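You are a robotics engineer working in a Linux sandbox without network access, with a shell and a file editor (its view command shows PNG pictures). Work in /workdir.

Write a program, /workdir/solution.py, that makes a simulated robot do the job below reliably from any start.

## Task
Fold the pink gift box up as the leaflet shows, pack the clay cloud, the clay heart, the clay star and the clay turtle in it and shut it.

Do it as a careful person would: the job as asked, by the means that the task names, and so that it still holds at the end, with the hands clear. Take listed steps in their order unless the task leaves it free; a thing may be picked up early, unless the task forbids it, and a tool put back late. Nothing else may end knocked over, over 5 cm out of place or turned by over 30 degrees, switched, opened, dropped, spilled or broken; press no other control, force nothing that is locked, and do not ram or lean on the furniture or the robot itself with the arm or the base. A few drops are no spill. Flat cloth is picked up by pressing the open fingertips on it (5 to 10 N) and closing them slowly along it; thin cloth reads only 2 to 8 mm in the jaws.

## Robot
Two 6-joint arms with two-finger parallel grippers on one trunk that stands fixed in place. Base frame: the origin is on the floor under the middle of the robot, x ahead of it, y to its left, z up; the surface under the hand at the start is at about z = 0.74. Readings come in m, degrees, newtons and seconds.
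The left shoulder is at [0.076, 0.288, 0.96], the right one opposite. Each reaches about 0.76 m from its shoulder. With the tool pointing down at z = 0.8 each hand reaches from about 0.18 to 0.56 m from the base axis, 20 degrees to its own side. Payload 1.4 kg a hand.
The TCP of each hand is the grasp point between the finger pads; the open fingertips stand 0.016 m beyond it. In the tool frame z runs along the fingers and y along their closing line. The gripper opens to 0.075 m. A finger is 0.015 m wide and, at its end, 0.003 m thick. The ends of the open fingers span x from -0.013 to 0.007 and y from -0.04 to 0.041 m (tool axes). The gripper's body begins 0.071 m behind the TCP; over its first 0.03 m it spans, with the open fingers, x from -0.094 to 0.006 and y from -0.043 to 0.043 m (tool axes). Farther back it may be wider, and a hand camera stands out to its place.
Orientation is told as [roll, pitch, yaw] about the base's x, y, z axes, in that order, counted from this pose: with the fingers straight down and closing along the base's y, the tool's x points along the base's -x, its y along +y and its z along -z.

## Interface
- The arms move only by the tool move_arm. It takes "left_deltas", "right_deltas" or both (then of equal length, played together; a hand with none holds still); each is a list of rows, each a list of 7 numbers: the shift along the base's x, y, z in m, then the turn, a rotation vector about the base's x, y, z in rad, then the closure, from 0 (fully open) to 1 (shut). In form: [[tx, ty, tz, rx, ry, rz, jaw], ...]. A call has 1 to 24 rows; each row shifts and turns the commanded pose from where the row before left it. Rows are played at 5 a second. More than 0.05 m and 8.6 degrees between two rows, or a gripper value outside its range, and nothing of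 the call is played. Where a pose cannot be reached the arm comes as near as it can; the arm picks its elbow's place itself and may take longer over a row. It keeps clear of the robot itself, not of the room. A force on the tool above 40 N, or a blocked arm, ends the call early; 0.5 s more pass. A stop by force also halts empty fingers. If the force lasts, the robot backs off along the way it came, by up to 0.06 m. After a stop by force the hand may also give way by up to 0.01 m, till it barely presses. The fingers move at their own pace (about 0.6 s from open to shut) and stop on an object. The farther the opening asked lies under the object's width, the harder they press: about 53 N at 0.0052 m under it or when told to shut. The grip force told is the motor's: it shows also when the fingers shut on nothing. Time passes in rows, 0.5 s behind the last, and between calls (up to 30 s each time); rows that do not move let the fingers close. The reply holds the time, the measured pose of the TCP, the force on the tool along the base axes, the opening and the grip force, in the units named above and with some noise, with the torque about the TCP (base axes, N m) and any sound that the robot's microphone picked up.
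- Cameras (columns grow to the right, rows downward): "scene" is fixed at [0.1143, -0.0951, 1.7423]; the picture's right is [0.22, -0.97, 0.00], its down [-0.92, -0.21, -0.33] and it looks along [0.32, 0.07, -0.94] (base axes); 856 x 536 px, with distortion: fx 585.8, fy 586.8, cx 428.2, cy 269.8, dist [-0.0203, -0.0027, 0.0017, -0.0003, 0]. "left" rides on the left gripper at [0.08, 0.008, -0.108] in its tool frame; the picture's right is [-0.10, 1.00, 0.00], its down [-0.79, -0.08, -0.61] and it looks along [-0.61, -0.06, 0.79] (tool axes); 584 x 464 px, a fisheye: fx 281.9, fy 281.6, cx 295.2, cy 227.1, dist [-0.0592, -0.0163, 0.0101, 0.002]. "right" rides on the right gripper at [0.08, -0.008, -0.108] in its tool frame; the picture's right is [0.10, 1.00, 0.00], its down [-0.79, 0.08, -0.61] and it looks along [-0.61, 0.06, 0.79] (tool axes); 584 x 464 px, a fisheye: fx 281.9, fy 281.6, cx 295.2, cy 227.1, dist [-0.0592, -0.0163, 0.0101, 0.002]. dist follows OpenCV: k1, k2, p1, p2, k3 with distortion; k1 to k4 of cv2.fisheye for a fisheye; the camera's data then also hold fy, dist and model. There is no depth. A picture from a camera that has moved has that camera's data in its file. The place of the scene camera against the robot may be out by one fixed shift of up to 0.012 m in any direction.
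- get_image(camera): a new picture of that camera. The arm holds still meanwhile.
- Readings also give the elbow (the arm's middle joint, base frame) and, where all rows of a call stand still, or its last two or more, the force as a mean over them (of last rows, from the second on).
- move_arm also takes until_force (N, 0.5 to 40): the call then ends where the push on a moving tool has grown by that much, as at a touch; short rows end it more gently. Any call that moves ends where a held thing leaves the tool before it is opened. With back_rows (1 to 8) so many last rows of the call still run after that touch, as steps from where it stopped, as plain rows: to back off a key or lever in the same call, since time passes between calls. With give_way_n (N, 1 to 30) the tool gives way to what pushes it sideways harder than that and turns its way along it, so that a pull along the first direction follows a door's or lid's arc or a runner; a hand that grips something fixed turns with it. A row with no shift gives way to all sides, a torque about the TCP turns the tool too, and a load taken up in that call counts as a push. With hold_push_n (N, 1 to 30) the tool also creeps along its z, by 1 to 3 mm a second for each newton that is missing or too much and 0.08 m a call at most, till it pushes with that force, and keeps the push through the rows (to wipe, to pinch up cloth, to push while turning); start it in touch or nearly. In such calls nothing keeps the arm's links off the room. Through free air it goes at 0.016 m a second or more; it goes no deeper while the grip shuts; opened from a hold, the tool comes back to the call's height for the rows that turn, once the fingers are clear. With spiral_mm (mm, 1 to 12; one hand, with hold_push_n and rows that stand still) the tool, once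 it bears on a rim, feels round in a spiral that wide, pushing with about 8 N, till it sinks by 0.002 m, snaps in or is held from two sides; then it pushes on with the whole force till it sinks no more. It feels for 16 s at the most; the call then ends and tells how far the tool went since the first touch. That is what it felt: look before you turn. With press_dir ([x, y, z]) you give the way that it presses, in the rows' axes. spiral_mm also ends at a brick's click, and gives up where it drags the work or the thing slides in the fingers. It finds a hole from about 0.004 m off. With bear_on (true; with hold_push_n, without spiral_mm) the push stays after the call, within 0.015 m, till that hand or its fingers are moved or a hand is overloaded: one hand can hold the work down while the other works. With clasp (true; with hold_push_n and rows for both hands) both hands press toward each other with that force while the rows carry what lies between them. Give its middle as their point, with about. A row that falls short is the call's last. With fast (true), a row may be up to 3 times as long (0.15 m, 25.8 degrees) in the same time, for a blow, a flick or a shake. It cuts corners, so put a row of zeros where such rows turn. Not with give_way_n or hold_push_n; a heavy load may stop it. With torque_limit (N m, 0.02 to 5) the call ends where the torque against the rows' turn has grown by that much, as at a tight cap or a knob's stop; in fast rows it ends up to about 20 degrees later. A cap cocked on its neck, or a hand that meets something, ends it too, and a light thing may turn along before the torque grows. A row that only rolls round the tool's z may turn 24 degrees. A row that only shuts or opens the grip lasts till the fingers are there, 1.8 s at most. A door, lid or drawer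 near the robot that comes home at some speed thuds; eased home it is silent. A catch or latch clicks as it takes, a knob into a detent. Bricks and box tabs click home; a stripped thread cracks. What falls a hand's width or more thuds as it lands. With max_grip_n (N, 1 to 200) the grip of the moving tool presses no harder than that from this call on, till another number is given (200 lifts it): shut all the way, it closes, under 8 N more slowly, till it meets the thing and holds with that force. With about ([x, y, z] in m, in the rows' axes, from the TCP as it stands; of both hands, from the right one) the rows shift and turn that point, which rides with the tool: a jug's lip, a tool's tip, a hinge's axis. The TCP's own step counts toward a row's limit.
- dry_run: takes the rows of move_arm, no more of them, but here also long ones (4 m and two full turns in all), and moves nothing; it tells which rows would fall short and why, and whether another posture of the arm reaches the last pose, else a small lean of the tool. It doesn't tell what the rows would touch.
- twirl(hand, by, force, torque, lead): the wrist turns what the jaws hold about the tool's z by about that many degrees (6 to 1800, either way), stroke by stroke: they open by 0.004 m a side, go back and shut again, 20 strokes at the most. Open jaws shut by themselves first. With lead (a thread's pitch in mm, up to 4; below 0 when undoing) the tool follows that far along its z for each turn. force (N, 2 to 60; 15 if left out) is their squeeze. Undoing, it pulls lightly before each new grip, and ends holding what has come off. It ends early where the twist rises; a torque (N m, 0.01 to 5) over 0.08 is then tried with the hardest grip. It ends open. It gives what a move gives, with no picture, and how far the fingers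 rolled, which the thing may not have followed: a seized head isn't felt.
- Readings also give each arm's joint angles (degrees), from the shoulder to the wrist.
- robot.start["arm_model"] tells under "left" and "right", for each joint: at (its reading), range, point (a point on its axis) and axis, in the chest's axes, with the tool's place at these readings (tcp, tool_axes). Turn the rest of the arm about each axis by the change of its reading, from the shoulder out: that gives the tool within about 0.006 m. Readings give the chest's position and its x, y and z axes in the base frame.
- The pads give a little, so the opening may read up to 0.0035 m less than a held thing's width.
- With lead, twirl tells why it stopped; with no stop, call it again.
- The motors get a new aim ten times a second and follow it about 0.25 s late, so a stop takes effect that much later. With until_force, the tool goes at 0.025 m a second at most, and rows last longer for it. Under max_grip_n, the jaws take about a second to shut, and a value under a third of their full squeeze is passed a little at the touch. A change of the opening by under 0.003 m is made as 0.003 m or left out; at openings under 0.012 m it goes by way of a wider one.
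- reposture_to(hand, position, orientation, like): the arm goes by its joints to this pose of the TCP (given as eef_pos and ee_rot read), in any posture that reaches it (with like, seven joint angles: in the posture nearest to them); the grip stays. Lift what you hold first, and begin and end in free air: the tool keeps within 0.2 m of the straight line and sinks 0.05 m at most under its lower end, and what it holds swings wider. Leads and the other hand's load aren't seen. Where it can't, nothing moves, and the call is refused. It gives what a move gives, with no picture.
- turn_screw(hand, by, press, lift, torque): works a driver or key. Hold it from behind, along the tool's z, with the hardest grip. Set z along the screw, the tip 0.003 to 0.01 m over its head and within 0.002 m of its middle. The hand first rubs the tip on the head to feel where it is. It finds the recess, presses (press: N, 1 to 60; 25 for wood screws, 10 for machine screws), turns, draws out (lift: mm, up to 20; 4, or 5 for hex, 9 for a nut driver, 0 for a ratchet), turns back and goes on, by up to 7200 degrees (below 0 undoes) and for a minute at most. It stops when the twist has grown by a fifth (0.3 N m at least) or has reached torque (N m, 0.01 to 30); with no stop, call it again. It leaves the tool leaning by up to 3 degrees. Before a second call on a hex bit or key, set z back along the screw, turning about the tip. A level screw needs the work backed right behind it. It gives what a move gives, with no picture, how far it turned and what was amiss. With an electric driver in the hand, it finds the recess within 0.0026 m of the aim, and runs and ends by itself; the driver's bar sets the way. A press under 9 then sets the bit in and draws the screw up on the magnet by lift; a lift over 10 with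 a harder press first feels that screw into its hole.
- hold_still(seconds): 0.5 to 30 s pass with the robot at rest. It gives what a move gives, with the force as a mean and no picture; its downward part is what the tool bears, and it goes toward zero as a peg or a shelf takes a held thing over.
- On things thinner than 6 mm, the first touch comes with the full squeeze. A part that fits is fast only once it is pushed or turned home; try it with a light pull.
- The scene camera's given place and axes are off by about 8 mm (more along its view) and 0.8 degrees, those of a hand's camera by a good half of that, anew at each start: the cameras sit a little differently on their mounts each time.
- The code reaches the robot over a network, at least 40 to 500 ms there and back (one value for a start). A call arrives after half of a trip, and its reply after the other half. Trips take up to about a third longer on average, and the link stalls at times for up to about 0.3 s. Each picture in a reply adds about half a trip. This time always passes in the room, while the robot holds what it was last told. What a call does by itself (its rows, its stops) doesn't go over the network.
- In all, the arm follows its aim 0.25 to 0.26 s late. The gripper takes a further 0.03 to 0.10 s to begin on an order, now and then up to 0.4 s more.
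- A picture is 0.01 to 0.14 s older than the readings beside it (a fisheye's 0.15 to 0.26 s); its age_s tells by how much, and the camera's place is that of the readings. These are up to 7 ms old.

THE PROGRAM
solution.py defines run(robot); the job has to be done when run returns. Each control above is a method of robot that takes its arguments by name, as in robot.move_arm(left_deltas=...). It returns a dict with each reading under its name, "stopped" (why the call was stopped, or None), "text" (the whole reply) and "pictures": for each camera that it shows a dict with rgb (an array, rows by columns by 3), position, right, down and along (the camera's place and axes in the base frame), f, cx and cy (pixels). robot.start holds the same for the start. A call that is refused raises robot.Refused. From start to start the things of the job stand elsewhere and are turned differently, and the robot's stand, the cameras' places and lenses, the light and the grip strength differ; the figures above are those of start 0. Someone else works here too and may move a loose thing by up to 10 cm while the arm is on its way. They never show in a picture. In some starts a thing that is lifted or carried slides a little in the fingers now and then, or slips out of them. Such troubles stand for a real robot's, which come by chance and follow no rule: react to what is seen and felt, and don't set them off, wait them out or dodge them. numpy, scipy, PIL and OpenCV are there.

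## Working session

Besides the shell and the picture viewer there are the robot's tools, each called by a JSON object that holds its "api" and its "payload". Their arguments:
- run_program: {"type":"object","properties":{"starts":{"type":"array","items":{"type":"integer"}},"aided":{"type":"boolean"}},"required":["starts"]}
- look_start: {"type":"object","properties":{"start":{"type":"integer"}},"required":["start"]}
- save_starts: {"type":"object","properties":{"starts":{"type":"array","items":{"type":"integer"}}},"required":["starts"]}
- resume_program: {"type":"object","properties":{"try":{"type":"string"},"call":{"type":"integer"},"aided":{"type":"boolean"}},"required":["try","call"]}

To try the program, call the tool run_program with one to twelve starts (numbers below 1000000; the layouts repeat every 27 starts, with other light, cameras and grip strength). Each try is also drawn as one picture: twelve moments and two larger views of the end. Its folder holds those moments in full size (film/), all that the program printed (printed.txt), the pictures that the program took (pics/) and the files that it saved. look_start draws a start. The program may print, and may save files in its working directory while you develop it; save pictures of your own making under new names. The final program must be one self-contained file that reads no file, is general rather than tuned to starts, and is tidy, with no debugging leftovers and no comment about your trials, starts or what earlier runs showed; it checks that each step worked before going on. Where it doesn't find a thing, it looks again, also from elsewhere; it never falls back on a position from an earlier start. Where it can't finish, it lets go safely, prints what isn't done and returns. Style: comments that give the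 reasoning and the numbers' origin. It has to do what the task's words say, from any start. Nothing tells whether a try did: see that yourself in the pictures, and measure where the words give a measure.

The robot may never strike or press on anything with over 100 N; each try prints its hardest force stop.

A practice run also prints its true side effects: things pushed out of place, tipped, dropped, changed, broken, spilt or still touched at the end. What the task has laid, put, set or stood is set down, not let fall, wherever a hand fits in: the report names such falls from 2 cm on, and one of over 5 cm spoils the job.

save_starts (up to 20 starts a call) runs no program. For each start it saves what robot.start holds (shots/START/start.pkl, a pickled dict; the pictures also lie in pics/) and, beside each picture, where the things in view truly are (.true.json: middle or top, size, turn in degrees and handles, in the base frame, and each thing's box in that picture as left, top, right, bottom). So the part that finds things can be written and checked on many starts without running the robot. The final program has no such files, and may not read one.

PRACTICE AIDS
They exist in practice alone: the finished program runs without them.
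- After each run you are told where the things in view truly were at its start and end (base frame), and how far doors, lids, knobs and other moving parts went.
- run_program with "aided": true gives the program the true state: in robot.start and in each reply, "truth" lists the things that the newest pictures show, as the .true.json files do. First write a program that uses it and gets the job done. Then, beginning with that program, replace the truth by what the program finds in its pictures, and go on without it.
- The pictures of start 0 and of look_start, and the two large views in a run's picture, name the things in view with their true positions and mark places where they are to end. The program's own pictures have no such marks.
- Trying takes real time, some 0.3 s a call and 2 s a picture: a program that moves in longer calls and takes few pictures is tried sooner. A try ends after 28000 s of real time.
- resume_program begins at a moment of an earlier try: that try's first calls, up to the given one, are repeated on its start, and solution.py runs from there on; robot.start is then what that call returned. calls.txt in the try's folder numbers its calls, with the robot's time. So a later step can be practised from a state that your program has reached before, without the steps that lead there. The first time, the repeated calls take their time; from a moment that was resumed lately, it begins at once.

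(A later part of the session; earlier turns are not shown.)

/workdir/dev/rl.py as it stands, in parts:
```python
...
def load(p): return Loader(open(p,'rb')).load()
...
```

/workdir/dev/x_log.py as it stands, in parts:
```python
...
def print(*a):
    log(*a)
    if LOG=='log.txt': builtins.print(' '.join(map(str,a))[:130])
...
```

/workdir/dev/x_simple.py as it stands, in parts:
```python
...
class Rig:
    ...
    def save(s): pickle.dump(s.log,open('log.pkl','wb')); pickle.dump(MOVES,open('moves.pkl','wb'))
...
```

View /workdir/pics/a.jpg

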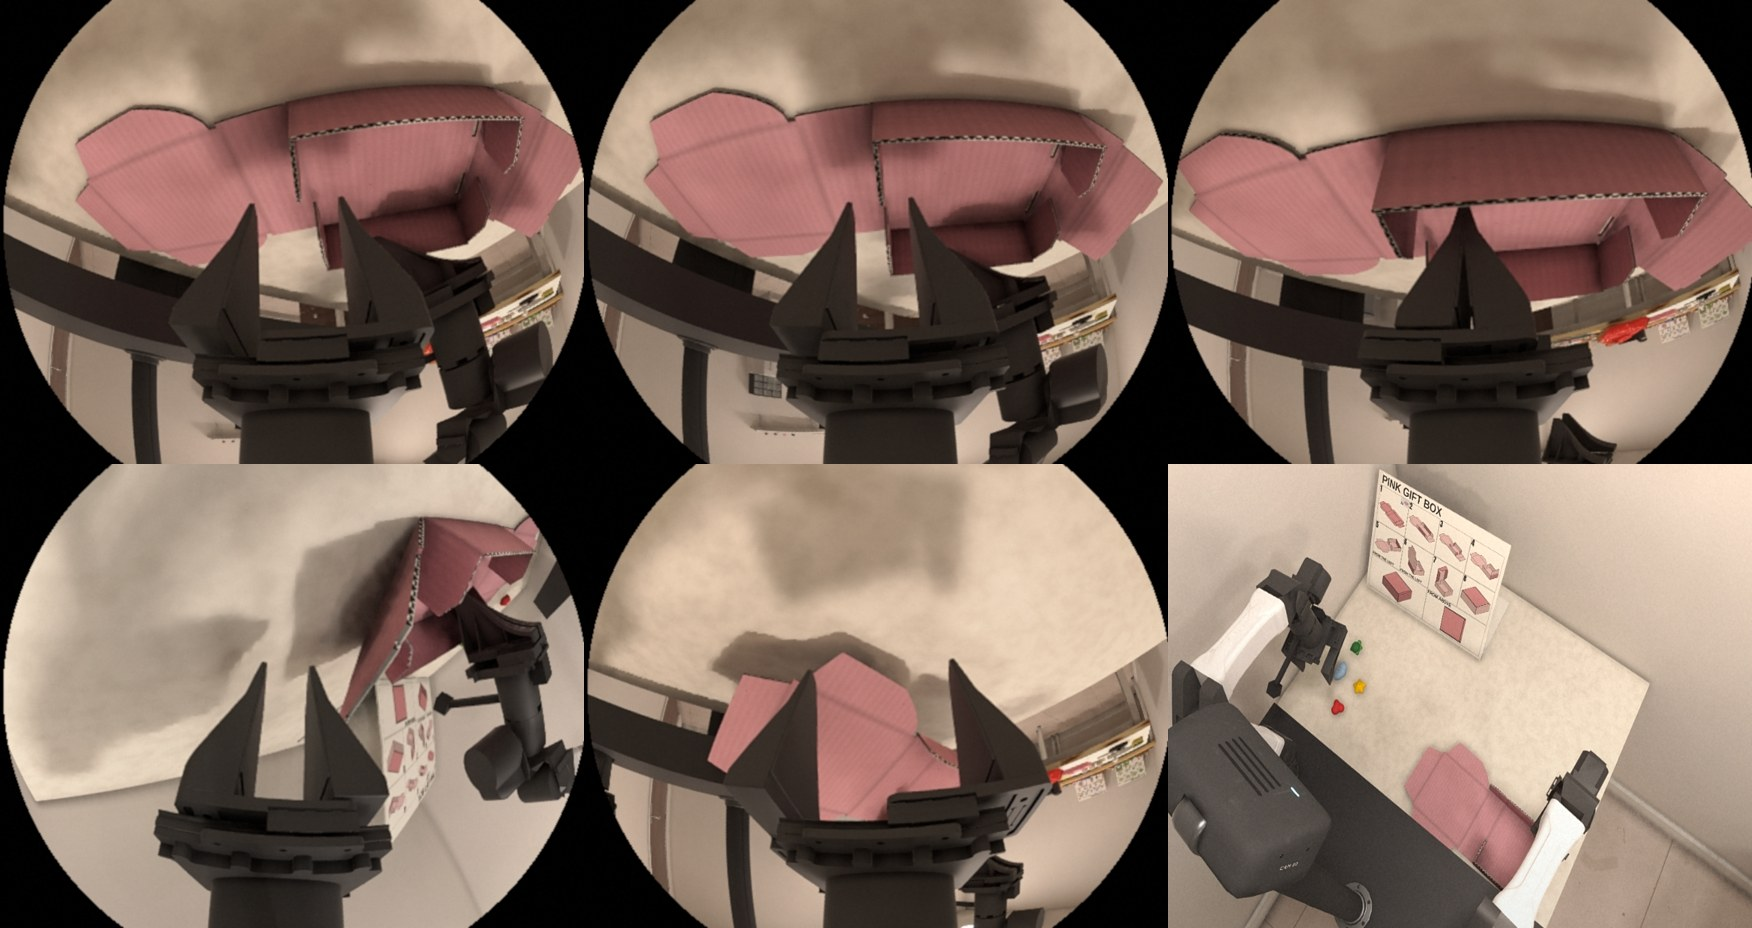

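```bash
cd /workdir; cat src/g_job.py
```

```text
# ---------------------------------------------------------------------------
# The figures, and the job as a whole
# ---------------------------------------------------------------------------
YAWS = np.arange(0, 360, 15)
LOAD = [(0, 0, 0.004, 0.015)]  # a figure between the fingers, as a ball
LEANS = (0, 7, 14)  # a dome tends to squirt out of jaws that lean, so a lean costs much
FIGURE_GRIP = 12


def grasps(places, yaws, lean):
    """Poses that have the middle of the pads at a figure's flanks, and the fingers' lowest corner on the table."""
    sin, cos = sincos(yaws)
    behind = np.interp(lean, [0, 54], [0.011, -0.002]) * np.column_stack([cos, sin, 0 * sin])
    return upright((places - behind) * [1, 1, 0] + TABLE * UP, yaws, lean) @ shift([-0.006, 0, 0])


def remoteness(places):
    """How far places are from the middle of the ground that the card sweeps as it is turned round."""
    return norm(places[..., :2] - [0.44, -0.1])


def raised(tool, height):
    """A hand that leans far is near the end of its reach, so it also draws back as it rises."""
    level = tool[..., :3, 2] * [1, 1, 0]
    return shift(height * (UP - level * np.interp(norm(level), [0.45, 0.7], [0, 0.7])[..., None])) @ tool


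def over(tool):
    """The camera is to see the figure from above, also when the hand leans."""
    return raised(tool, np.interp(tool[2, 2], [-1, -0.6], [0.05, 0.095]))


class Packer(Folder):
    def __init__(self, robot):
        super().__init__(robot)
        self.left_end = self.right_end = None  # between these the table is known to bear a figure
        self.aside = None  # at this remoteness a figure is out of the card's way
        self.left_lying = set()  # figures for which there is no better place
        self.packer = None  # the arm for which the open box has been placed
        self.set_down = set(FIGURES)  # all but those that have slipped out of a hand since

    def best_pose(self, arm, name, tools, opening, costs):
        """Of these poses at the table, the best one, and its score."""
        margins = np.min([self.margin(arm, raised(tools, height)) for height in (0.01, 0.07)]
                         + [(arm.spare(tools) + 2) / 15], 0)
        hand, figures, best = hand_balls(opening), self.figure_balls(name), (-np.inf, None)
        other = self.other(arm)
        parked = other.balls(other.solve(parking(other))[0])
        for index in np.argsort(np.where(margins > 0, costs - margins, np.inf))[:200]:
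            if margins[index] <= 0 or margins[index] - costs[index] <= best[0]:
                break
            balls = arm.balls(arm.solve(tools[index])[0], hand)
            margin = min(margins[index], apart(balls, figures) / 0.008 + 0.5 + 4 * self.fickle,
                         apart(balls, parked) / 0.04 - 1.5,
                         (self.from_room(balls[:, :3]) - balls[:, 3]).min() / 0.02,
                         self.card.clearance(balls[balls[:, 2] - balls[:, 3] > TABLE + 0.012]) / 0.009)
            if margin > 0 and margin - costs[index] > best[0]:
                best = margin - costs[index], tools[index]
        return best

    def plan_drag(self, name):
        """A hand, its pose with the fingertips on the figure's far flank, and the way to pull."""
        place, others = self.figures[name].place, self.figure_balls(name)
        arm = min(self.arms, key=lambda arm: norm((place - arm.chain.foot)[:2]))
        out = np.degrees(np.arctan2(*(place - arm.chain.foot)[1::-1]))
        pulls = []
        for angle, length in itertools.product(range(-170, 181, 10), np.arange(0.04, 0.3, 0.02)):
            end = place - length * about(UP, out + angle) @ AHEAD
            path = np.column_stack([np.linspace(place, end, 12)[1:], np.full(11, Figure.radius)])
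            if self.right_end < end[1] < self.left_end + 0.01 and end[0] > 0.24:
                hand = np.array([[*end + 0.08 * UP, 0.06]])
                crowded = (max(0, -self.card.clearance(path)) + max(0, -apart(path, others))
                           + 0.2 * max(0, 0.02 - apart(path[-1:], others), -self.card.clearance(hand)))
                # An upright hand reaches 0.44 m with ease, and keeps off the stand from x = 0.3 on.
                amiss = max(0, norm((end - arm.chain.foot)[:2]) - 0.44) + 3 * max(0, 0.3 - end[0])
                pulls.append((6 * amiss + abs(angle) / 250 + length + 90 * crowded + self.fickle * self.chance.random(),
                              angle, length))
        # At the very end of reach the camera would touch the table first, unless the hand rolls.
        leans, rolls, shares, beyond = np.array(list(itertools.product(
            range(12, 66, 4), (0, -25, 25, -50, 50), (0, 0.5, 1), (0.022, 0.014, 0.008, 0.003, -0.002)))).T
        for _, angle, length in sorted(pulls)[:40]:
            pull, headings = -length * about(UP, out + angle) @ AHEAD, out + shares * angle
            tips = place - beyond[:, None] * unit(pull)
            tools = upright(tips, headings + rolls, leans, headings + 180) @ shift([-0.006, 0, 0])
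            costs = 40 * (0.022 - beyond) + np.abs(rolls) / 200 + leans / 150 + (1 - shares) * abs(angle) / 200
            costs[self.margin(arm, shift(pull) @ raised(tools, 0.01)) < 0] = np.inf
            tool = self.best_pose(arm, name, tools, 0.014, costs)[1]
            if tool is not None:
                return arm, tool, pull
        raise Trouble(f"no way to reach the {name}")

    def look_at(self, name, plan, opening):
        """Goes over the figure as plan(arms) tells, looks, and follows it if it is elsewhere; gives the last plan."""
        arm, tool, more = plan(self.arms)
        self.park(self.other(arm))
        for number in range(4):
            before = self.figures[name].place
            self.travel(arm, over(tool), opening)
            self.figures[name].spread = 0.05
            if name not in self.look(arm, strict=False):
                self.missing.add(name)
                raise Trouble(f"the {name} is not where it was seen")
            if number and norm(self.figures[name].place - before) < 0.012:
                return arm, shift(self.figures[name].place - before) @ tool, more
            arm, tool, more = plan([arm])
            if norm(gap(over(tool), arm.tool) * [1, 1, 1, 0.03, 0.03, 0.03]) < 0.03:
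                return arm, tool, more
        raise Trouble(f"the {name} does not stay where it was seen")

    def drag(self, name):
        """Rakes a figure nearer. Two fingertips a little apart keep it between them; a rolled hand uses them shut."""
        arm, tool, pull = self.look_at(name, lambda arms: self.plan_drag(name), 0.045)
        self.move({arm: Aim(raised(tool, 0.028), opening=0.014 * (abs(tool[2, 1]) < 0.1))}, rest=1)
        self.settle(arm, 0.002)
        self.loosely(arm, [Aim(shift(0.015 * UP) @ tool), Aim(tool, -2.5 * UP)], step=0.006, rest=2)
        pulling = 1.5 * unit(pull) - 2.5 * UP
        self.loosely(arm, [Aim(tool, pulling), Aim(shift(pull) @ tool, pulling)], step=0.008)
        self.figures[name].place[:2] += pull[:2]
        self.figures[name].spread = 0.05
        end = shift(pull) @ tool
        self.loosely(arm, [Aim(shift(0.03 * UP) @ end), Aim(over(end), opening=0.045)])
        self.believe(self.card, 0.005)
        self.look(arm, strict=False)

    def plan_grasp(self, name, arm, lean):
        figure = self.figures[name]
        turns = np.abs((YAWS - np.degrees(np.arctan2(*-arm.tool[1::-1, 0])) + 180) % 360 - 180) / 900
        costs = [figure.awkwardness(yaw) for yaw in YAWS] + turns + self.fickle * self.chance.random(len(YAWS))
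        return self.best_pose(arm, name, grasps(figure.place, YAWS, lean), 0.07, costs)

    def plan_carry(self, name, spots, costs, arms):
        """A hand, a grasp, and where it sets the figure down; it leans alike both times, so the figure lands flat."""
        places, yaws, plans = np.repeat(spots, len(YAWS[::2]), 0), np.tile(YAWS[::2], len(spots)), []
        for arm, lean in itertools.product(arms, LEANS):
            first, grasp = self.plan_grasp(name, arm, lean)
            if grasp is not None:
                second, down = self.best_pose(arm, name, grasps(places, yaws, lean), 0.048,
                                              np.repeat(costs, len(YAWS[::2])))
                if down is not None:
                    plans.append((first + second - lean / 14, arm, grasp, down))
        if not plans:
            raise Trouble(f"no way to carry the {name}")
        return max(plans, key=lambda plan: plan[0])[1:]

    def carry(self, name, targets):
        """Takes a figure to the best of the spots that targets() gives with their costs."""
        def within_reach():
            return max(self.plan_grasp(name, arm, lean)[0] - lean / 14 for arm in self.arms for lean in LEANS) > -0.5

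        for left in range(6, -1, -1):
            try:
                if within_reach() or not left:
                    arm, grasp, down = self.look_at(name, lambda arms: self.plan_carry(name, *targets(), arms), 0.07)
                    break
            except Trouble:
                # A near look may show that it is just too far out after all.
                if within_reach() or not left:
                    raise
            self.drag(name)
        self.move({arm: Aim(raised(grasp, 0.022))}, rest=1)
        self.settle(arm, 0.002)
        self.touch_down(arm, grasp)
        self.taken.add(name)
        self.set_down.discard(name)
        try:
            self.jaws(arm, 0, max_grip_n=FIGURE_GRIP)
            self.wait(0.7)
            self.check_figure(arm, name)
            self.move({arm: Aim(raised(grasp, 0.03))})
            self.check_figure(arm, name)
            inside = self.in_box(down[:3, 3])
            self.travel(arm, raised(down, 0.07 if inside else 0.03), load=LOAD)
            self.check_figure(arm, name)
            self.settle(arm, 0.003)
            self.touch_down(arm, shift(CARD * inside * UP) @ down)
            self.jaws(arm, min(OPEN, arm.opening + 0.014))
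            self.set_down.add(name)
        finally:
            self.taken.discard(name)
            self.figures[name].place[:2], self.figures[name].spread = apply(arm.tool, TIP)[:2], 0.05
        self.move({arm: [Aim(raised(down, 0.025)), Aim(over(down))]})
        self.look(arm, strict=False)

    def touch_down(self, arm, tool):
        """The figures are domes, and are held only at their very foot; so the fingertips stay pressed on the table."""
        self.loosely(arm, [Aim(raised(tool, 0.008)), Aim(tool), Aim(tool, -4 * UP)], step=0.004, rest=1)

    @staticmethod
    def check_figure(arm, name):
        if not 0.012 < arm.opening < 0.06:
            raise Trouble(f"the {name} is not in the {arm.name} hand")

    def way_room(self, places):
        """By how much figures here would be out of the card's way; a blank that lies askew is also turned straight."""
        x, y, heading = flat_place(self.card.frame)
        swept = np.vstack([self.card.at(place_at(x, y, turn)).rims() for turn in np.linspace(heading, 0, 10)])
        return np.minimum(remoteness(places) - self.aside, cdist(places[:, :2], swept[:, :2]).min(1) - Figure.radius)

    def put_aside(self, name):
        """The card needs the whole middle of the table. A hand takes the figure as far from that as it can."""
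        def targets():
            spots = np.array(list(itertools.product(np.arange(0.24, 0.55, 0.025), np.arange(
                self.left_end, self.right_end, -0.025), [TABLE + FIGURE_HEIGHT / 2])))
            others = cdist(spots, self.figure_balls(name)[:, :3]).min(1, initial=1)
            card = np.array([self.card.clearance(np.array([[*spot, 0]])) for spot in spots])
            # Short of that, any place will do from which the left hand can take it on; also the box's floor.
            on_floor = (np.abs(apply(inverse(self.card.frame), spots)[:, :2]) < 0.05).all(1)
            there = self.way_room(spots) > 0.02
            onward = (spots[:, 1] > self.figures[name].place[1] + 0.03) & (spots[:, 0] < 0.5)
            free = (others > 0.062) & ((card > 0.04) | on_floor) & (self.from_room(spots) > 0.055) & (there | onward)
            if not free.any():
                self.left_lying.add(name)
                raise Trouble(f"no free place for the {name}")
            far = 4 * np.maximum(0, norm((spots - self.left.chain.foot)[:, :2]) - 0.42)
            costs = np.where(there, 3 * (remoteness(spots).max() - remoteness(spots)), 0.75 + far) + 0.7 * spots[:, 0]
            return spots[free], costs[free]

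        targets()
        self.carry(name, targets)

    def pack(self, name):
        shape = self.shape()
        corners = np.array([(x, y, FIGURE_HEIGHT / 2) for x in (-0.028, 0.03) for y in (-0.031, 0.031)])
        arm = self.arms[int(self.figures[name].place[1] < 0)]
        if name not in self.packed() and (arm is not self.packer or self.fickle):
            tips = np.array([[0, -0.03, 0.01], [0, 0.03, 0.01], [0, 0, 0.09]])
            ways = [Way(arm, upright(tips, yaw, lean), [shape] * 3, 0.045, ["floor"])
                    for yaw in range(0, 360, 30) for lean in (0, 12)]
            # The lid leans back far, and a hand has to get at the figures beside it.
            self.bring(self.choose(ways, slides=self.any_slides(), berth=0.08))
            self.packer = arm
        self.let_go()

        def targets():
            around = np.array(list(itertools.product((-0.007, 0, 0.007), (-0.007, 0, 0.007), [0])))
            spots = apply(self.card.frame, np.vstack(corners[:, None] + around))
            others = cdist(spots, self.figure_balls(name)[:, :3]).min(1, initial=1)
            # The corners far from the hand are filled first, and well out, so that room is left for the rest.
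            costs = 2 * (spots - self.card.frame[:3, 3]) @ unit(self.figures[name].place - self.card.frame[:3, 3]) \
                - 12 * norm((spots - self.card.frame[:3, 3])[:, :2]) + 40 * np.maximum(0, 0.055 - others)
            return spots[others > 0.04], costs[others > 0.04]

        self.carry(name, targets)


SETBACKS = Trouble, ValueError, LookupError  # a fit or a plan that has nothing to go on raises one of the latter two


class Job(Packer):
    def __init__(self, robot):
        super().__init__(robot)
        self.tries, self.failures = collections.Counter(), collections.Counter()  # by the name of the step

    def views(self, arm):
        """Poses from which a hand sees the table from several sides, and then whatever stands at its back."""
        s = arm.side
        return [upright([0.4, 0.12 * s, 0.93], 0, 20), upright([0.38, 0.13 * s, 0.85], -65 * s, 20),
                upright([0.4, 0.08 * s, 0.86], 0, 35, 90 * s), upright([0.4, 0.05 * s, 0.86], -20 * s, 0),
                upright([0.42, 0.08 * s, 0.98], 12 * s, 52), upright([0.42, 0.3 * s, 0.98], -8 * s, 52)]

    def survey(self):
        """Finds blank, figures and leaflet. The blank's known cut also shows how the arms' readings err."""
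        self.park(*self.arms)
        pictures = [self.picture(None)]
        for arm in self.arms:
            for tool in self.views(arm):
                self.travel(arm, tool, OPEN)
                pictures.append(self.picture(arm))
            self.park(arm)
            self.mount_camera(arm, [picture for picture in pictures if picture.arm is arm])
        self.find_blank(pictures[:2] + pictures[7:] + pictures[2:7])
        for picture in pictures:
            self.spot_figures(picture)
        self.bounds(self.find_leaflet(pictures))

    def search(self):
        """Looks for missing figures from other places each time, since card, leaflet or arm may have hidden them."""
        for arm in self.arms:
            self.park(self.other(arm))
            for x, y in itertools.product((0.31, 0.44), (0.04, 0.24)):
                tip = np.array([x, arm.side * y, 0.95]) + self.chance.uniform(-0.04, 0.04, 3)
                with contextlib.suppress(Trouble):
                    if self.missing:
                        self.travel(arm, upright(tip, self.chance.uniform(-60, 60), self.chance.uniform(0, 25)), OPEN)
                        self.look(arm, strict=False)

    def bounds(self, printed):
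        """Room and table go at least as far to the left as the things on it, and the leaflet's print."""
        figures, rims = self.figure_balls()[:, 1], self.card.rims()[:, 1]
        left = max(*figures + 0.06, *printed[:, 1], *rims + 0.03)
        # A figure is kept 0.06 m off that end, or half as far where the table is narrow.
        self.left_end = min(0.41, left - np.interp(left, [0.22, 0.3], [0.03, 0.06]))
        self.room[1] = max(self.room[1], left)
        self.right_end = min(*figures - 0.005, *rims - 0.025)
        # The card reaches 0.33 m from its floor's middle; a narrow table has no place so far from it.
        self.aside = min(0.38, left + 0.03)
        if self.leaflet is not None and self.leaflet[0][0, 1] < -0.7:
            self.room[0] = min(-0.45, self.right_end - 0.04)  # the leaflet has its back to a wall

    def withdraw(self):
        """Takes the load off both hands, lowers the card or a figure to what is under it, and lets everything go."""
        holder, self.holder = self.holder, None
        for arm in sorted(self.arms, key=lambda arm: bool(holder) and arm is holder.arm):
            with contextlib.suppress(Trouble):
                self.move({arm: Aim(arm.tool, opening=arm.wanted_opening)})
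                if holder and arm is holder.arm:
                    self.move({arm: Aim(self.card.frames[holder.wall] @ holder.grip)})
                elif arm.wanted_opening == 0 and arm.opening > 0.016:
                    self.move({arm: Aim(shift((TABLE - apply(arm.tool, TIP)[2]) * UP) @ arm.tool)}, until_force=8)
            with contextlib.suppress(Trouble):
                if arm.wanted_opening < arm.opening - 0.001 or apply(arm.tool, TIP)[2] < TABLE + 0.07 \
                        or self.card and self.card.clearance(arm.balls()) < 0.012:
                    self.open_and_leave(arm)
                arm.rebase()

    def in_turn(self, step, way):
        """The figures in their order along y; one that is far out or hard to get may need the others gone first."""
        def rank(name):
            place = self.figures[name].place
            far = min(norm((place - arm.chain.foot)[:2]) for arm in self.arms) > 0.6
            return self.failures[step.format(name)] // 2, far, way * place[1]

        return sorted(self.figures, key=rank)

    def next_step(self):
        """What the card and the figures call for next, in the leaflet's order: its name, the deed, and its creases."""
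        if self.card is None:
            return "finding the things", self.survey, []
        angles = self.card.angles
        if self.missing:
            return "finding the " + " and the ".join(sorted(self.missing)), self.search, []
        if max(angles.values()) < 10:
            for name in self.in_turn("putting the {} aside", -1):
                if self.way_room(self.figures[name].place[None]) < 0 and name not in self.left_lying:
                    return f"putting the {name} aside", lambda: self.put_aside(name), []
        if not self.locked:
            low, high = sorted(SIDES, key=angles.get)
            if angles[high] < 45 and angles[low] < SCOOPED:
                return "raising the first side", self.first_side, SIDES
            for name in (high, low):
                # A side that leans out lifts its ears into the rim's way; but after some tries it has to do.
                fussy = self.tries[f"raising the {name}"] < 4 and (
                    angles["front"] < 20 or self.failures["rolling the front over"] > 2)
                if angles[name] < (79 if fussy else 68):
                    return f"raising the {name}", lambda: self.side(name), SIDES
        flat_back = angles["back"] < 20 and max(angles[name] for name in WINGS) < 45
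        ears = [name for name in FOLDS if name.endswith("ear") and angles[name] < (83 if "back" in name else 66)]
        if ears and flat_back:
            return f"folding {len(ears)} ears", lambda: self.ears(ears), [*ears, *SIDES]
        if not self.locked:
            if angles["front"] < 20:
                return "raising the front", self.raise_front, ["front"]
            return "rolling the front over", self.front, ["front", "rim", "inner"]
        if not self.taken:
            if flat_back:
                return "raising the back", self.back, ["back", *BACK_EARS]
            for name in WINGS:
                if angles[name] < (86 if angles["flap"] < 45 else 75):
                    return f"bending the {name}", lambda: self.wing(name), [name, "back", "lid"]
            if angles["flap"] < 60:
                return "bending the flap", self.flap, ["flap", "back", "lid"]
            for name in self.in_turn("packing the {}", 1):
                if not self.in_box(self.figures[name].place) or name not in self.set_down:
                    return f"packing the {name}", lambda: self.pack(name), []
            self.taken = set(FIGURES)
        if angles["back"] + angles["lid"] < INSIDE - 3:
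            return "shutting the lid", self.shut, ["back", "lid", "flap"]
        if angles["back"] + angles["lid"] < 177:
            return "pressing the lid home", self.press_lid, ["back", "lid"]
        return None

    def work(self):
        """Does the job; gives the step that could not be done, if any."""
        tries, failures = self.tries, self.failures
        while step := self.next_step():
            name, deed, creases = step
            if tries[name] >= 10 or failures[name] >= 7:
                return name
            self.fickle = 0.12 * min(failures[name], 4)
            tries[name] += 1
            try:
                deed()
            except Again:
                continue
            except SETBACKS as trouble:
                failures[name] += 1
                print(f"Trouble in {name}: {trouble}")
                self.withdraw()
                if self.card:
                    self.believe(self.card, 0.02, creases, 30)
                    with contextlib.suppress(*SETBACKS):
                        self.look_round()
        return None


def run(robot):
    job = Job(robot)
    try:
        undone = job.work()
    finally:
        job.withdraw()
        with contextlib.suppress(Trouble):
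            job.park(*job.arms)
    print(f"Not done: {undone}, and what follows it." if undone else "The box is folded, packed and shut.")
```

```bash
cd /workdir; cat runs/072_start110/printed.txt; ls runs/072_start110/pics | grep png | tail -40 | tr '\n' ' '; sed -n '/^class Rig/,$p' src/c_arm.py
```

```text
Trouble in packing the heart: stopped in row 13 (left hand): the held thing left the tool; the commanded pose is now the measured one
Trouble in packing the heart: no way to reach the heart
Trouble in packing the heart: no way to reach the heart
Trouble in packing the heart: no way to reach the heart
Trouble in packing the heart: no way to reach the heart
Trouble in packing the heart: no way to reach the heart
Trouble in packing the heart: no way to reach the heart
Not done: packing the heart, and what follows it.
737_left.png 741_left.png 752_scene.png 755_left.png 759_right.png 763_left.png 772_left.png 778_left.png 781_left.png 787_left.png 790_left.png 797_left.png 800_left.png 806_left.png 809_left.png 815_left.png 818_left.png 822_scene.png 825_left.png 829_right.png 833_left.png 846_scene.png 849_left.png 853_right.png 857_left.png 871_scene.png 874_left.png 878_right.png 882_left.png 895_scene.png 898_left.png 902_right.png 906_left.png 920_scene.png 923_left.png 927_right.png 931_left.png 944_scene.png 947_left.png 951_right.png class Rig:
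    """Both arms, moved by aims in the true base frame."""

    def __init__(self, robot):
        self.robot = robot
        self.left, self.right = self.arms = Arm("left", robot.start), Arm("right", robot.start)
        self.heard = ""

    def other(self, arm):
        return self.right if arm is self.left else self.left

    def move(self, paths, step=0.012, rest=0, **options):
        """Takes each arm through its aims, in step with the other; step is the way per row in m."""
        paths = {arm: aims if isinstance(aims, list) else [aims] for arm, aims in paths.items()}
        for arm, aims in paths.items():
            if arm.spare(np.array([aim.tool for aim in aims])).min() < -3:
                raise Trouble(f"the {arm.name} hand cannot reach that far")
        rows = {arm: [] for arm in paths}
        for number in range(max(map(len, paths.values()))):
            legs = {arm: (arm.aim, aims[min(number, len(aims) - 1)]) for arm, aims in paths.items()}
            count = 1 + int(max(max(norm(gap(a.tool, b.tool) * [1, 1, 1, 0.15, 0.15, 0.15]) / step,
                                    norm(b.force - a.force) / 8) for a, b in legs.values()))
            for share in np.arange(1, count + 1) / count:
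                self.add_rows(rows, {arm: arm.command_for(a.toward(b, share)) for arm, (a, b) in legs.items()})
        for _ in range(rest):
            self.add_rows(rows, {arm: arm.command for arm in paths})
        self.play(rows, options)

    @staticmethod
    def add_rows(rows, commands):
        """Rows are kept as pairs of the pose that they start from and their seven numbers."""
        deltas = {arm: gap(arm.command, command) for arm, command in commands.items()}
        # A row may be 0.05 m and 0.15 rad long.
        count = 1 + int(max(max(norm(d[:3]) / 0.049, norm(d[3:]) / 0.148) for d in deltas.values()))
        for arm, delta in deltas.items():
            row = [*map(float, delta / count), float(np.clip(1 - arm.wanted_opening / OPEN, 0, 1))]
            rows[arm] += [(between(arm.command, commands[arm], n / count), row) for n in range(count)]
            arm.command = commands[arm]

    def play(self, rows, options):
        total = len(next(iter(rows.values())))
        size = -(-total // -(-total // 24))
        for first in range(0, total, size):
            deltas = {arm.name + "_deltas": [row for _, row in rows[arm][first:first + size]] for arm in rows}
            try:
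                reply = self.robot.move_arm(**deltas, **options)
                why, played = reply["stopped"] or self.shortfall(reply, rows), first + size
            except self.robot.Refused as refusal:
                reply, why, played = self.robot.hold_still(seconds=0.5), str(refusal), first
            self.note(reply)
            if why:
                for arm in self.arms:
                    if reply["stopped"]:
                        arm.restart(arm.reading)
                    elif arm in rows:
                        arm.restart(rows[arm][played][0] if played < total else arm.command)
                raise Trouble(why)

    @staticmethod
    def shortfall(reply, arms):
        """Tells of rows that fell short by much. The soft arm bears a small shortfall, which is made up in free air."""
        for arm in arms:
            for key, text in reply.items():
                if key.startswith(arm.name + " hand out of reach"):
                    arm.doubts = [1, 1 / 2, 1 / 3]
                    if max(map(float, re.findall(r"short by ([\d.]+) m", text)), default=1) > 0.015:
                        return key
        return None

    def note(self, reply):
        self.heard += reply.get("heard") or ""
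        for arm in self.arms:
            arm.note(reply)

    def wait(self, seconds):
        self.note(self.robot.hold_still(seconds=seconds))

    def settle(self, arm, within=0.0015):
        """In free air: brings the fingertips nearer to their aim than friction left them."""
        for _ in range(3):
            if norm(apply(arm.tool, TIP) - apply(arm.aim.tool, TIP)) < within:
                return
            miss = np.clip(arm.goal - arm.joints, -0.02, 0.02)
            way = np.where(np.abs(miss) > np.radians(0.15), np.sign(miss), arm.way)
            # A joint that turns back gets only part of what friction may take, so that it does not overshoot.
            arm.way, arm.trim = way, np.clip(arm.trim + miss - 0.5 * LAG * (way - arm.way), -0.03, 0.03)
            self.move({arm: arm.aim}, rest=1)

    def jaws(self, arm, opening, **options):
        arm.wanted_opening = opening
        self.move({arm: arm.aim}, rest=3, **options)

    def loosely(self, arm, aims, **options):
        """A move in which card slides or snaps. The robot stops at that as at a lost load or a knock; then go on."""
        other = self.other(arm)
        paths, hold = {arm: aims}, other.aim
        patience = 8
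        while True:
            try:
                return self.move(paths, **options)
            except Trouble as trouble:
                patience -= 1 if "left the tool" in str(trouble) else 3 if "40 N" in str(trouble) else patience
                if patience <= 0:
                    raise
                paths = {arm: aims[-1] if isinstance(aims, list) else aims, other: hold}

    def steer(self, arm, aim, force, most=15.0):
        """Takes a fingertip to its aim against a load, by pushing harder while it lags; gives the force it took."""
        for _ in range(3):
            self.loosely(arm, aim.pushing(force), step=0.008)
            place = apply(aim.tool, aim.point)
            miss = place - apply(arm.tool, aim.point)
            if norm(miss) < 0.002:
                break
            levers = arm.chain.jacobian(arm.joints + arm.offsets, place)
            force = force + 0.7 * np.linalg.solve(levers.T / GAINS @ levers, miss)
            force *= min(1, most / norm(force))
        return force
```

```bash
cd /workdir; python3 - <<'E'
from PIL import Image
fs=['752_scene','822_scene','833_left','857_left','781_left','818_left']
ims=[Image.open(f'runs/072_start110/pics/{f}.png').convert('RGB') for f in fs]
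W=Image.new('RGB',(856*2,536+464))
W.paste(ims[0],(0,0));W.paste(ims[1],(856,0))
for i,m in enumerate(ims[2:5]): W.paste(m,(570*i,536))
W.save('pics/a.jpg',quality=88)
E
cat runs/072_start110/calls.txt | sed -n 660,800p | tr '\n' ';'
```

```text
660 1529.7 s hold_still;661 1529.9 s get_image;662 1536.2 s move_arm;663 1537.4 s hold_still;664 1537.7 s get_image;665 1540.1 s move_arm;666 1542.7 s move_arm;667 1547.3 s move_arm;668 1548.7 s hold_still;669 1550.1 s move_arm;670 1554.6 s move_arm;671 1558.8 s move_arm;672 1563.5 s move_arm;673 1565.3 s move_arm;674 1567.0 s move_arm;675 1568.3 s hold_still;676 1568.6 s get_image;677 1572.5 s move_arm;678 1575.9 s move_arm;679 1577.2 s hold_still;680 1577.4 s get_image;681 1579.4 s move_arm;682 1582.0 s move_arm;683 1586.5 s move_arm;684 1587.9 s hold_still;685 1589.3 s move_arm;686 1593.9 s move_arm;687 1594.9 s move_arm;688 1595.9 s move_arm;689 1599.5 s move_arm;690 1599.8 s get_image;691 1603.2 s move_arm;692 1604.5 s hold_still;693 1604.7 s get_image;694 1608.0 s move_arm;695 1610.6 s move_arm;696 1611.9 s hold_still;697 1612.1 s get_image;698 1615.1 s move_arm;699 1621.1 s move_arm;700 1622.4 s hold_still;701 1622.6 s get_image;702 1624.6 s move_arm;703 1626.6 s move_arm;704 1628.2 s move_arm;705 1629.2 s move_arm;706 1630.9 s move_arm;707 1632.9 s move_arm;708 1637.3 s move_arm;709 1638.5 s hold_still;710 1638.8 s get_image;711 1641.7 s move_arm;712 1644.2 s move_arm;713 1647.2 s move_arm;714 1649.8 s move_arm;715 1651.0 s hold_still;716 1651.3 s get_image;717 1653.5 s move_arm;718 1654.8 s hold_still;719 1655.0 s get_image;720 1658.1 s move_arm;721 1660.7 s move_arm;722 1663.2 s move_arm;723 1666.0 s move_arm;724 1667.3 s hold_still;725 1667.5 s get_image;726 1669.8 s move_arm;727 1671.0 s hold_still;728 1671.3 s get_image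;729 1674.3 s move_arm;730 1676.9 s move_arm;731 1680.5 s move_arm;732 1683.3 s move_arm;733 1684.5 s hold_still;734 1684.8 s get_image;735 1688.4 s move_arm;736 1689.7 s hold_still;737 1689.9 s get_image;738 1692.9 s move_arm;739 1695.5 s move_arm;740 1699.1 s move_arm;741 1701.9 s move_arm;742 1703.1 s hold_still;743 1703.4 s get_image;744 1706.4 s move_arm;745 1707.7 s hold_still;746 1707.9 s get_image;747 1710.8 s move_arm;748 1713.3 s move_arm;749 1717.0 s move_arm;750 1719.7 s move_arm;751 1721.0 s hold_still;752 1721.2 s get_image;753 1724.5 s move_arm;754 1725.8 s hold_still;755 1726.0 s get_image;756 1734.2 s move_arm;757 1735.3 s move_arm;758 1739.1 s move_arm;759 1739.4 s get_image;760 1744.5 s move_arm;761 1745.7 s hold_still;762 1746.0 s get_image;763 1749.2 s move_arm;764 1751.9 s move_arm;765 1753.2 s hold_still;766 1753.4 s get_image;767 1756.2 s move_arm;768 1762.4 s move_arm;769 1763.7 s hold_still;770 1764.0 s get_image;771 1766.0 s move_arm;772 1768.0 s move_arm;773 1770.1 s move_arm;774 1771.1 s move_arm;775 1772.9 s move_arm;776 1774.7 s move_arm;777 1782.1 s move_arm;778 1783.1 s move_arm;779 1784.8 s move_arm;780 1786.5 s move_arm;781 1787.5 s move_arm;782 1791.2 s move_arm;783 1791.4 s get_image;784 1796.2 s move_arm;785 1797.4 s hold_still;786 1797.6 s get_image;787 1800.7 s move_arm;788 1803.6 s move_arm;789 1804.8 s hold_still;790 1805.1 s get_image;791 1808.2 s move_arm;792 1814.3 s move_arm;793 1815.6 s hold_still;794 1815.8 s get_image;795 1817.8 s move_arm;796 1819.0 s move_arm;797 1821.0 s move_arm;798 1822.5 s move_arm;799 1823.5 s move_arm;800 1825.3 s move_arm;
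```

View /workdir/pics/a.jpg

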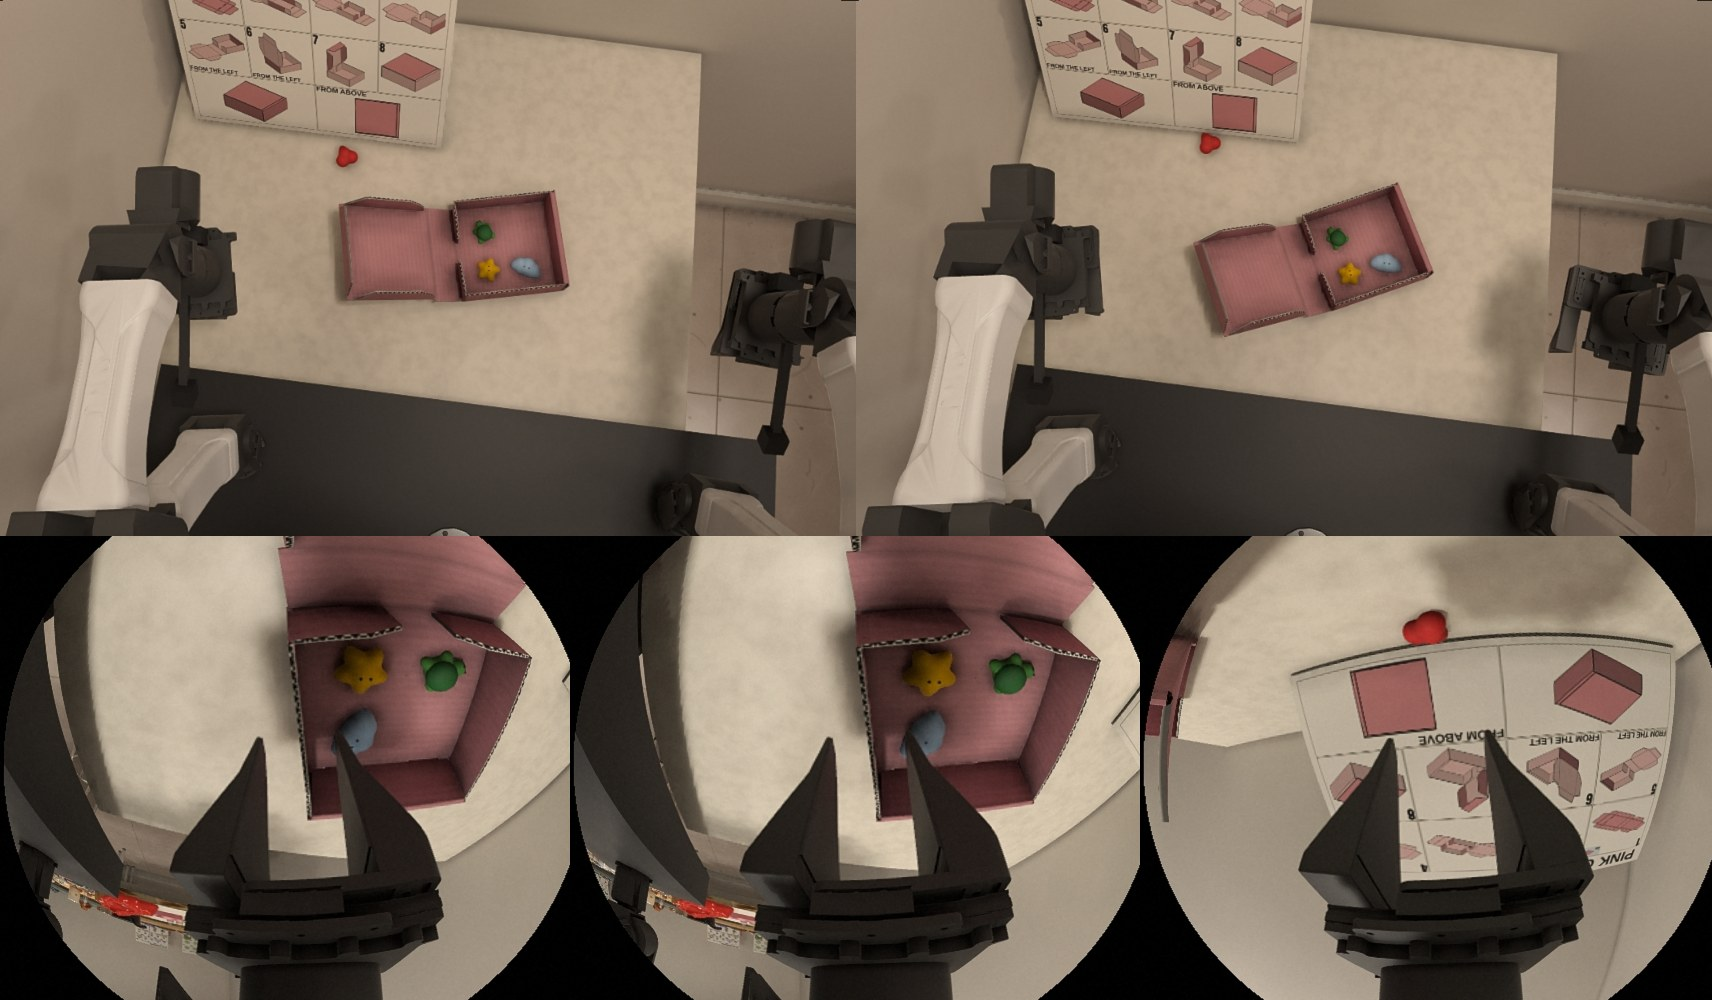

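```bash
cd /workdir; python3 - <<'E'
from PIL import Image, ImageDraw
import json
fs=['772_left','778_left','781_left','787_left','790_left','797_left','800_left','806_left','809_left','815_left','818_left','825_left']
W=Image.new('RGB',(438*4,348*3))
for i,f in enumerate(fs):
    m=Image.open(f'runs/072_start110/pics/{f}.png').convert('RGB').resize((438,348))
    ImageDraw.Draw(m).text((5,5),f,fill='yellow')
    W.paste(m,(438*(i%4),348*(i//4)))
    j=json.load(open(f'runs/072_start110/pics/{f}.json'))
    print(f,[round(x,3) for x in j['position']],[round(x,2) for x in j['along']])
W.save('pics/a.jpg',quality=88)
E
sed -n '/^class Figure/,/^class Sight/p' src/d_sight.py; sed -n '/def find_leaflet/,$p' src/d_sight.py
```

```text
772_left [0.361, 0.27, 0.864] [0.98, -0.17, -0.15]
778_left [0.285, 0.281, 0.868] [0.97, -0.15, -0.21]
781_left [0.361, 0.27, 0.864] [0.98, -0.16, -0.14]
787_left [0.293, 0.235, 0.859] [1.0, 0.0, -0.07]
790_left [0.362, 0.266, 0.857] [0.98, -0.18, -0.08]
797_left [0.263, 0.283, 0.858] [0.98, -0.18, -0.07]
800_left [0.356, 0.269, 0.858] [0.98, -0.18, -0.08]
806_left [0.268, 0.279, 0.864] [0.97, -0.19, -0.13]
809_left [0.365, 0.264, 0.862] [0.97, -0.19, -0.15]
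815_left [0.264, 0.279, 0.857] [0.98, -0.2, -0.06]
818_left [0.364, 0.265, 0.858] [0.98, -0.2, -0.07]
825_left [0.3, 0.141, 1.021] [0.59, -0.62, -0.52]
class Figure:
    """A clay figure as seen: its middle, the ground that it covers around that, and how unsure its place is."""
    radius = 0.024

    def __init__(self, place, ground, spread):
        self.place, self.ground, self.spread = place, ground, spread

    def awkwardness(self, yaw):
        """For jaws that close across this yaw: it is best to take it where it is narrow and its flanks are parallel."""
        along, across = (self.ground @ about(UP, yaw))[:, :2].T
        widths = [np.ptp(across[np.abs(along - middle) < 0.004]) if (np.abs(along - middle) < 0.004).any() else 0
                  for middle in (-0.005, 0.005)]
        return (max(widths) + abs(widths[0] - widths[1])) / 0.1


class Fit(collections.namedtuple("Fit", "right wrong state covariance")):
    """A state of the filter, and how many points of the card's edges the pictures bear out and belie."""

    @property
    def score(self):
        return self.right - 2 * self.wrong

    @property
    def good(self):
        return self.wrong <= 0.14 * self.right + 2

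    @property
    def fair(self):
        """Panels seen edge-on belie some points even at their true place."""
        return self.wrong <= 0.33 * self.right + 4


class Sight(Rig):
    def find_leaflet(self, pictures):
        """Triangulates its print, and gives those points. It stands like a tent, 0.4 m wide; it counts as a block."""
        sift, features, points = cv2.SIFT_create(contrastThreshold=0.02), [], [np.zeros((0, 3))]
        for picture in pictures:
            mask = ~ndimage.binary_dilation(ndimage.binary_opening(picture.unknown, iterations=3), iterations=5)
            spots, marks = sift.detectAndCompute(cv2.cvtColor(picture.rgb, cv2.COLOR_RGB2GRAY), mask.astype("uint8"))
            if len(spots) > 10:
                camera = self.camera(picture)[0]
                features.append((camera[:3, 3], picture.rays([spot.pt for spot in spots]) @ camera[:3, :3].T, marks))
        for (a, rays, marks), (b, others, more) in itertools.combinations(features, 2):
            # Only rays that lie in one plane with both cameras can meet.
            unlike = cdist(marks, more) + 1e4 * (np.abs(unit(np.cross(b - a, rays)) @ others.T) > 0.02)
            first, second = np.sort(unlike, 1)[:, :2].T
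            matched = (first < 0.7 * second) & (first < 230)
            rays, others = rays[matched], others[unlike.argmin(1)[matched]]
            normals = np.cross(rays, others)
            far = dot(np.cross(b - a, others), normals) / (dot(normals, normals) + 1e-12)
            points.append((a + far[:, None] * rays)[(far > 0.1) & (norm(normals) > 0.15)])
        points = np.vstack(points)
        points = points[((points > [0.36, -0.8, TABLE + 0.02]) & (points < [1.15, 0.8, TABLE + 0.3])).all(1)]
        chance, best = np.random.default_rng(0), np.zeros((0, 3))
        for _ in range(400 * (len(points) > 20)):
            a, b, c = points[chance.choice(len(points), 3, replace=False)]
            normal = unit(np.cross(b - a, c - a) + 1e-12)
            near = points[(np.abs((points - a) @ normal) < 0.012) & (norm(points - a) < 0.45)]
            if abs(normal[2]) < 0.6 and len(near) > len(best):
                best = near
        best = best[(cdist(best, best) < 0.05).sum(1) > 3]
        if len(best) < 20:
            return best[:0]
        normal = np.linalg.svd(best - best.mean(0), full_matrices=False)[2][2]
        normal *= -np.sign(normal[2])  # the board leans back
        axes = np.array([unit(normal[:2]), unit(normal[1::-1] * [-1, 1])])
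        foot = (best.mean(0) @ normal - TABLE * normal[2]) / norm(normal[:2])
        along = best[:, :2] @ axes[1]
        offsets = along - along[:, None]
        fitting = (offsets >= 0) & (offsets < 0.43)
        printed = fitting[fitting.sum(1).argmax()]
        low, high = along[printed].min(), along[printed].max()
        rim = max(0.015, 0.4 - (high - low))
        # What the print lacks of that width may be at either end, but not where a figure stands beside it.
        depths, beside = axes @ np.reshape([figure.place[:2] for figure in self.figures.values()], (-1, 2)).T
        beside, middle = beside[(depths > foot) & (depths < foot + 0.2)], (low + high) / 2
        first = max([low - rim, *beside[beside < middle - 0.1] + 0.055])
        last = min([high + rim, *beside[beside > middle + 0.1] - 0.055])
        self.leaflet = axes, np.array([[foot - 0.005, first], [foot + 0.2, last]])
        return best[printed]

    def from_room(self, points):
        """How far these points are from the wall and from the leaflet, which is 0.29 m high at most and leans back."""
        back = 0.2 * (points[..., 2] - TABLE)
        if self.leaflet is None:
            beside = 0.52 + back - points[..., 0]  # till it is found, keep to the near half of the table
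        else:
            axes, (low, high) = self.leaflet
            local = points[..., :2] @ axes.T - back[..., None] * [1, 0]
            beside = norm(np.maximum(np.maximum(low - local, local - high), 0))
        return np.min([np.maximum(beside, points[..., 2] - TABLE - 0.29),
                       points[..., 1] - self.room[0], self.room[1] - points[..., 1]], 0)
```

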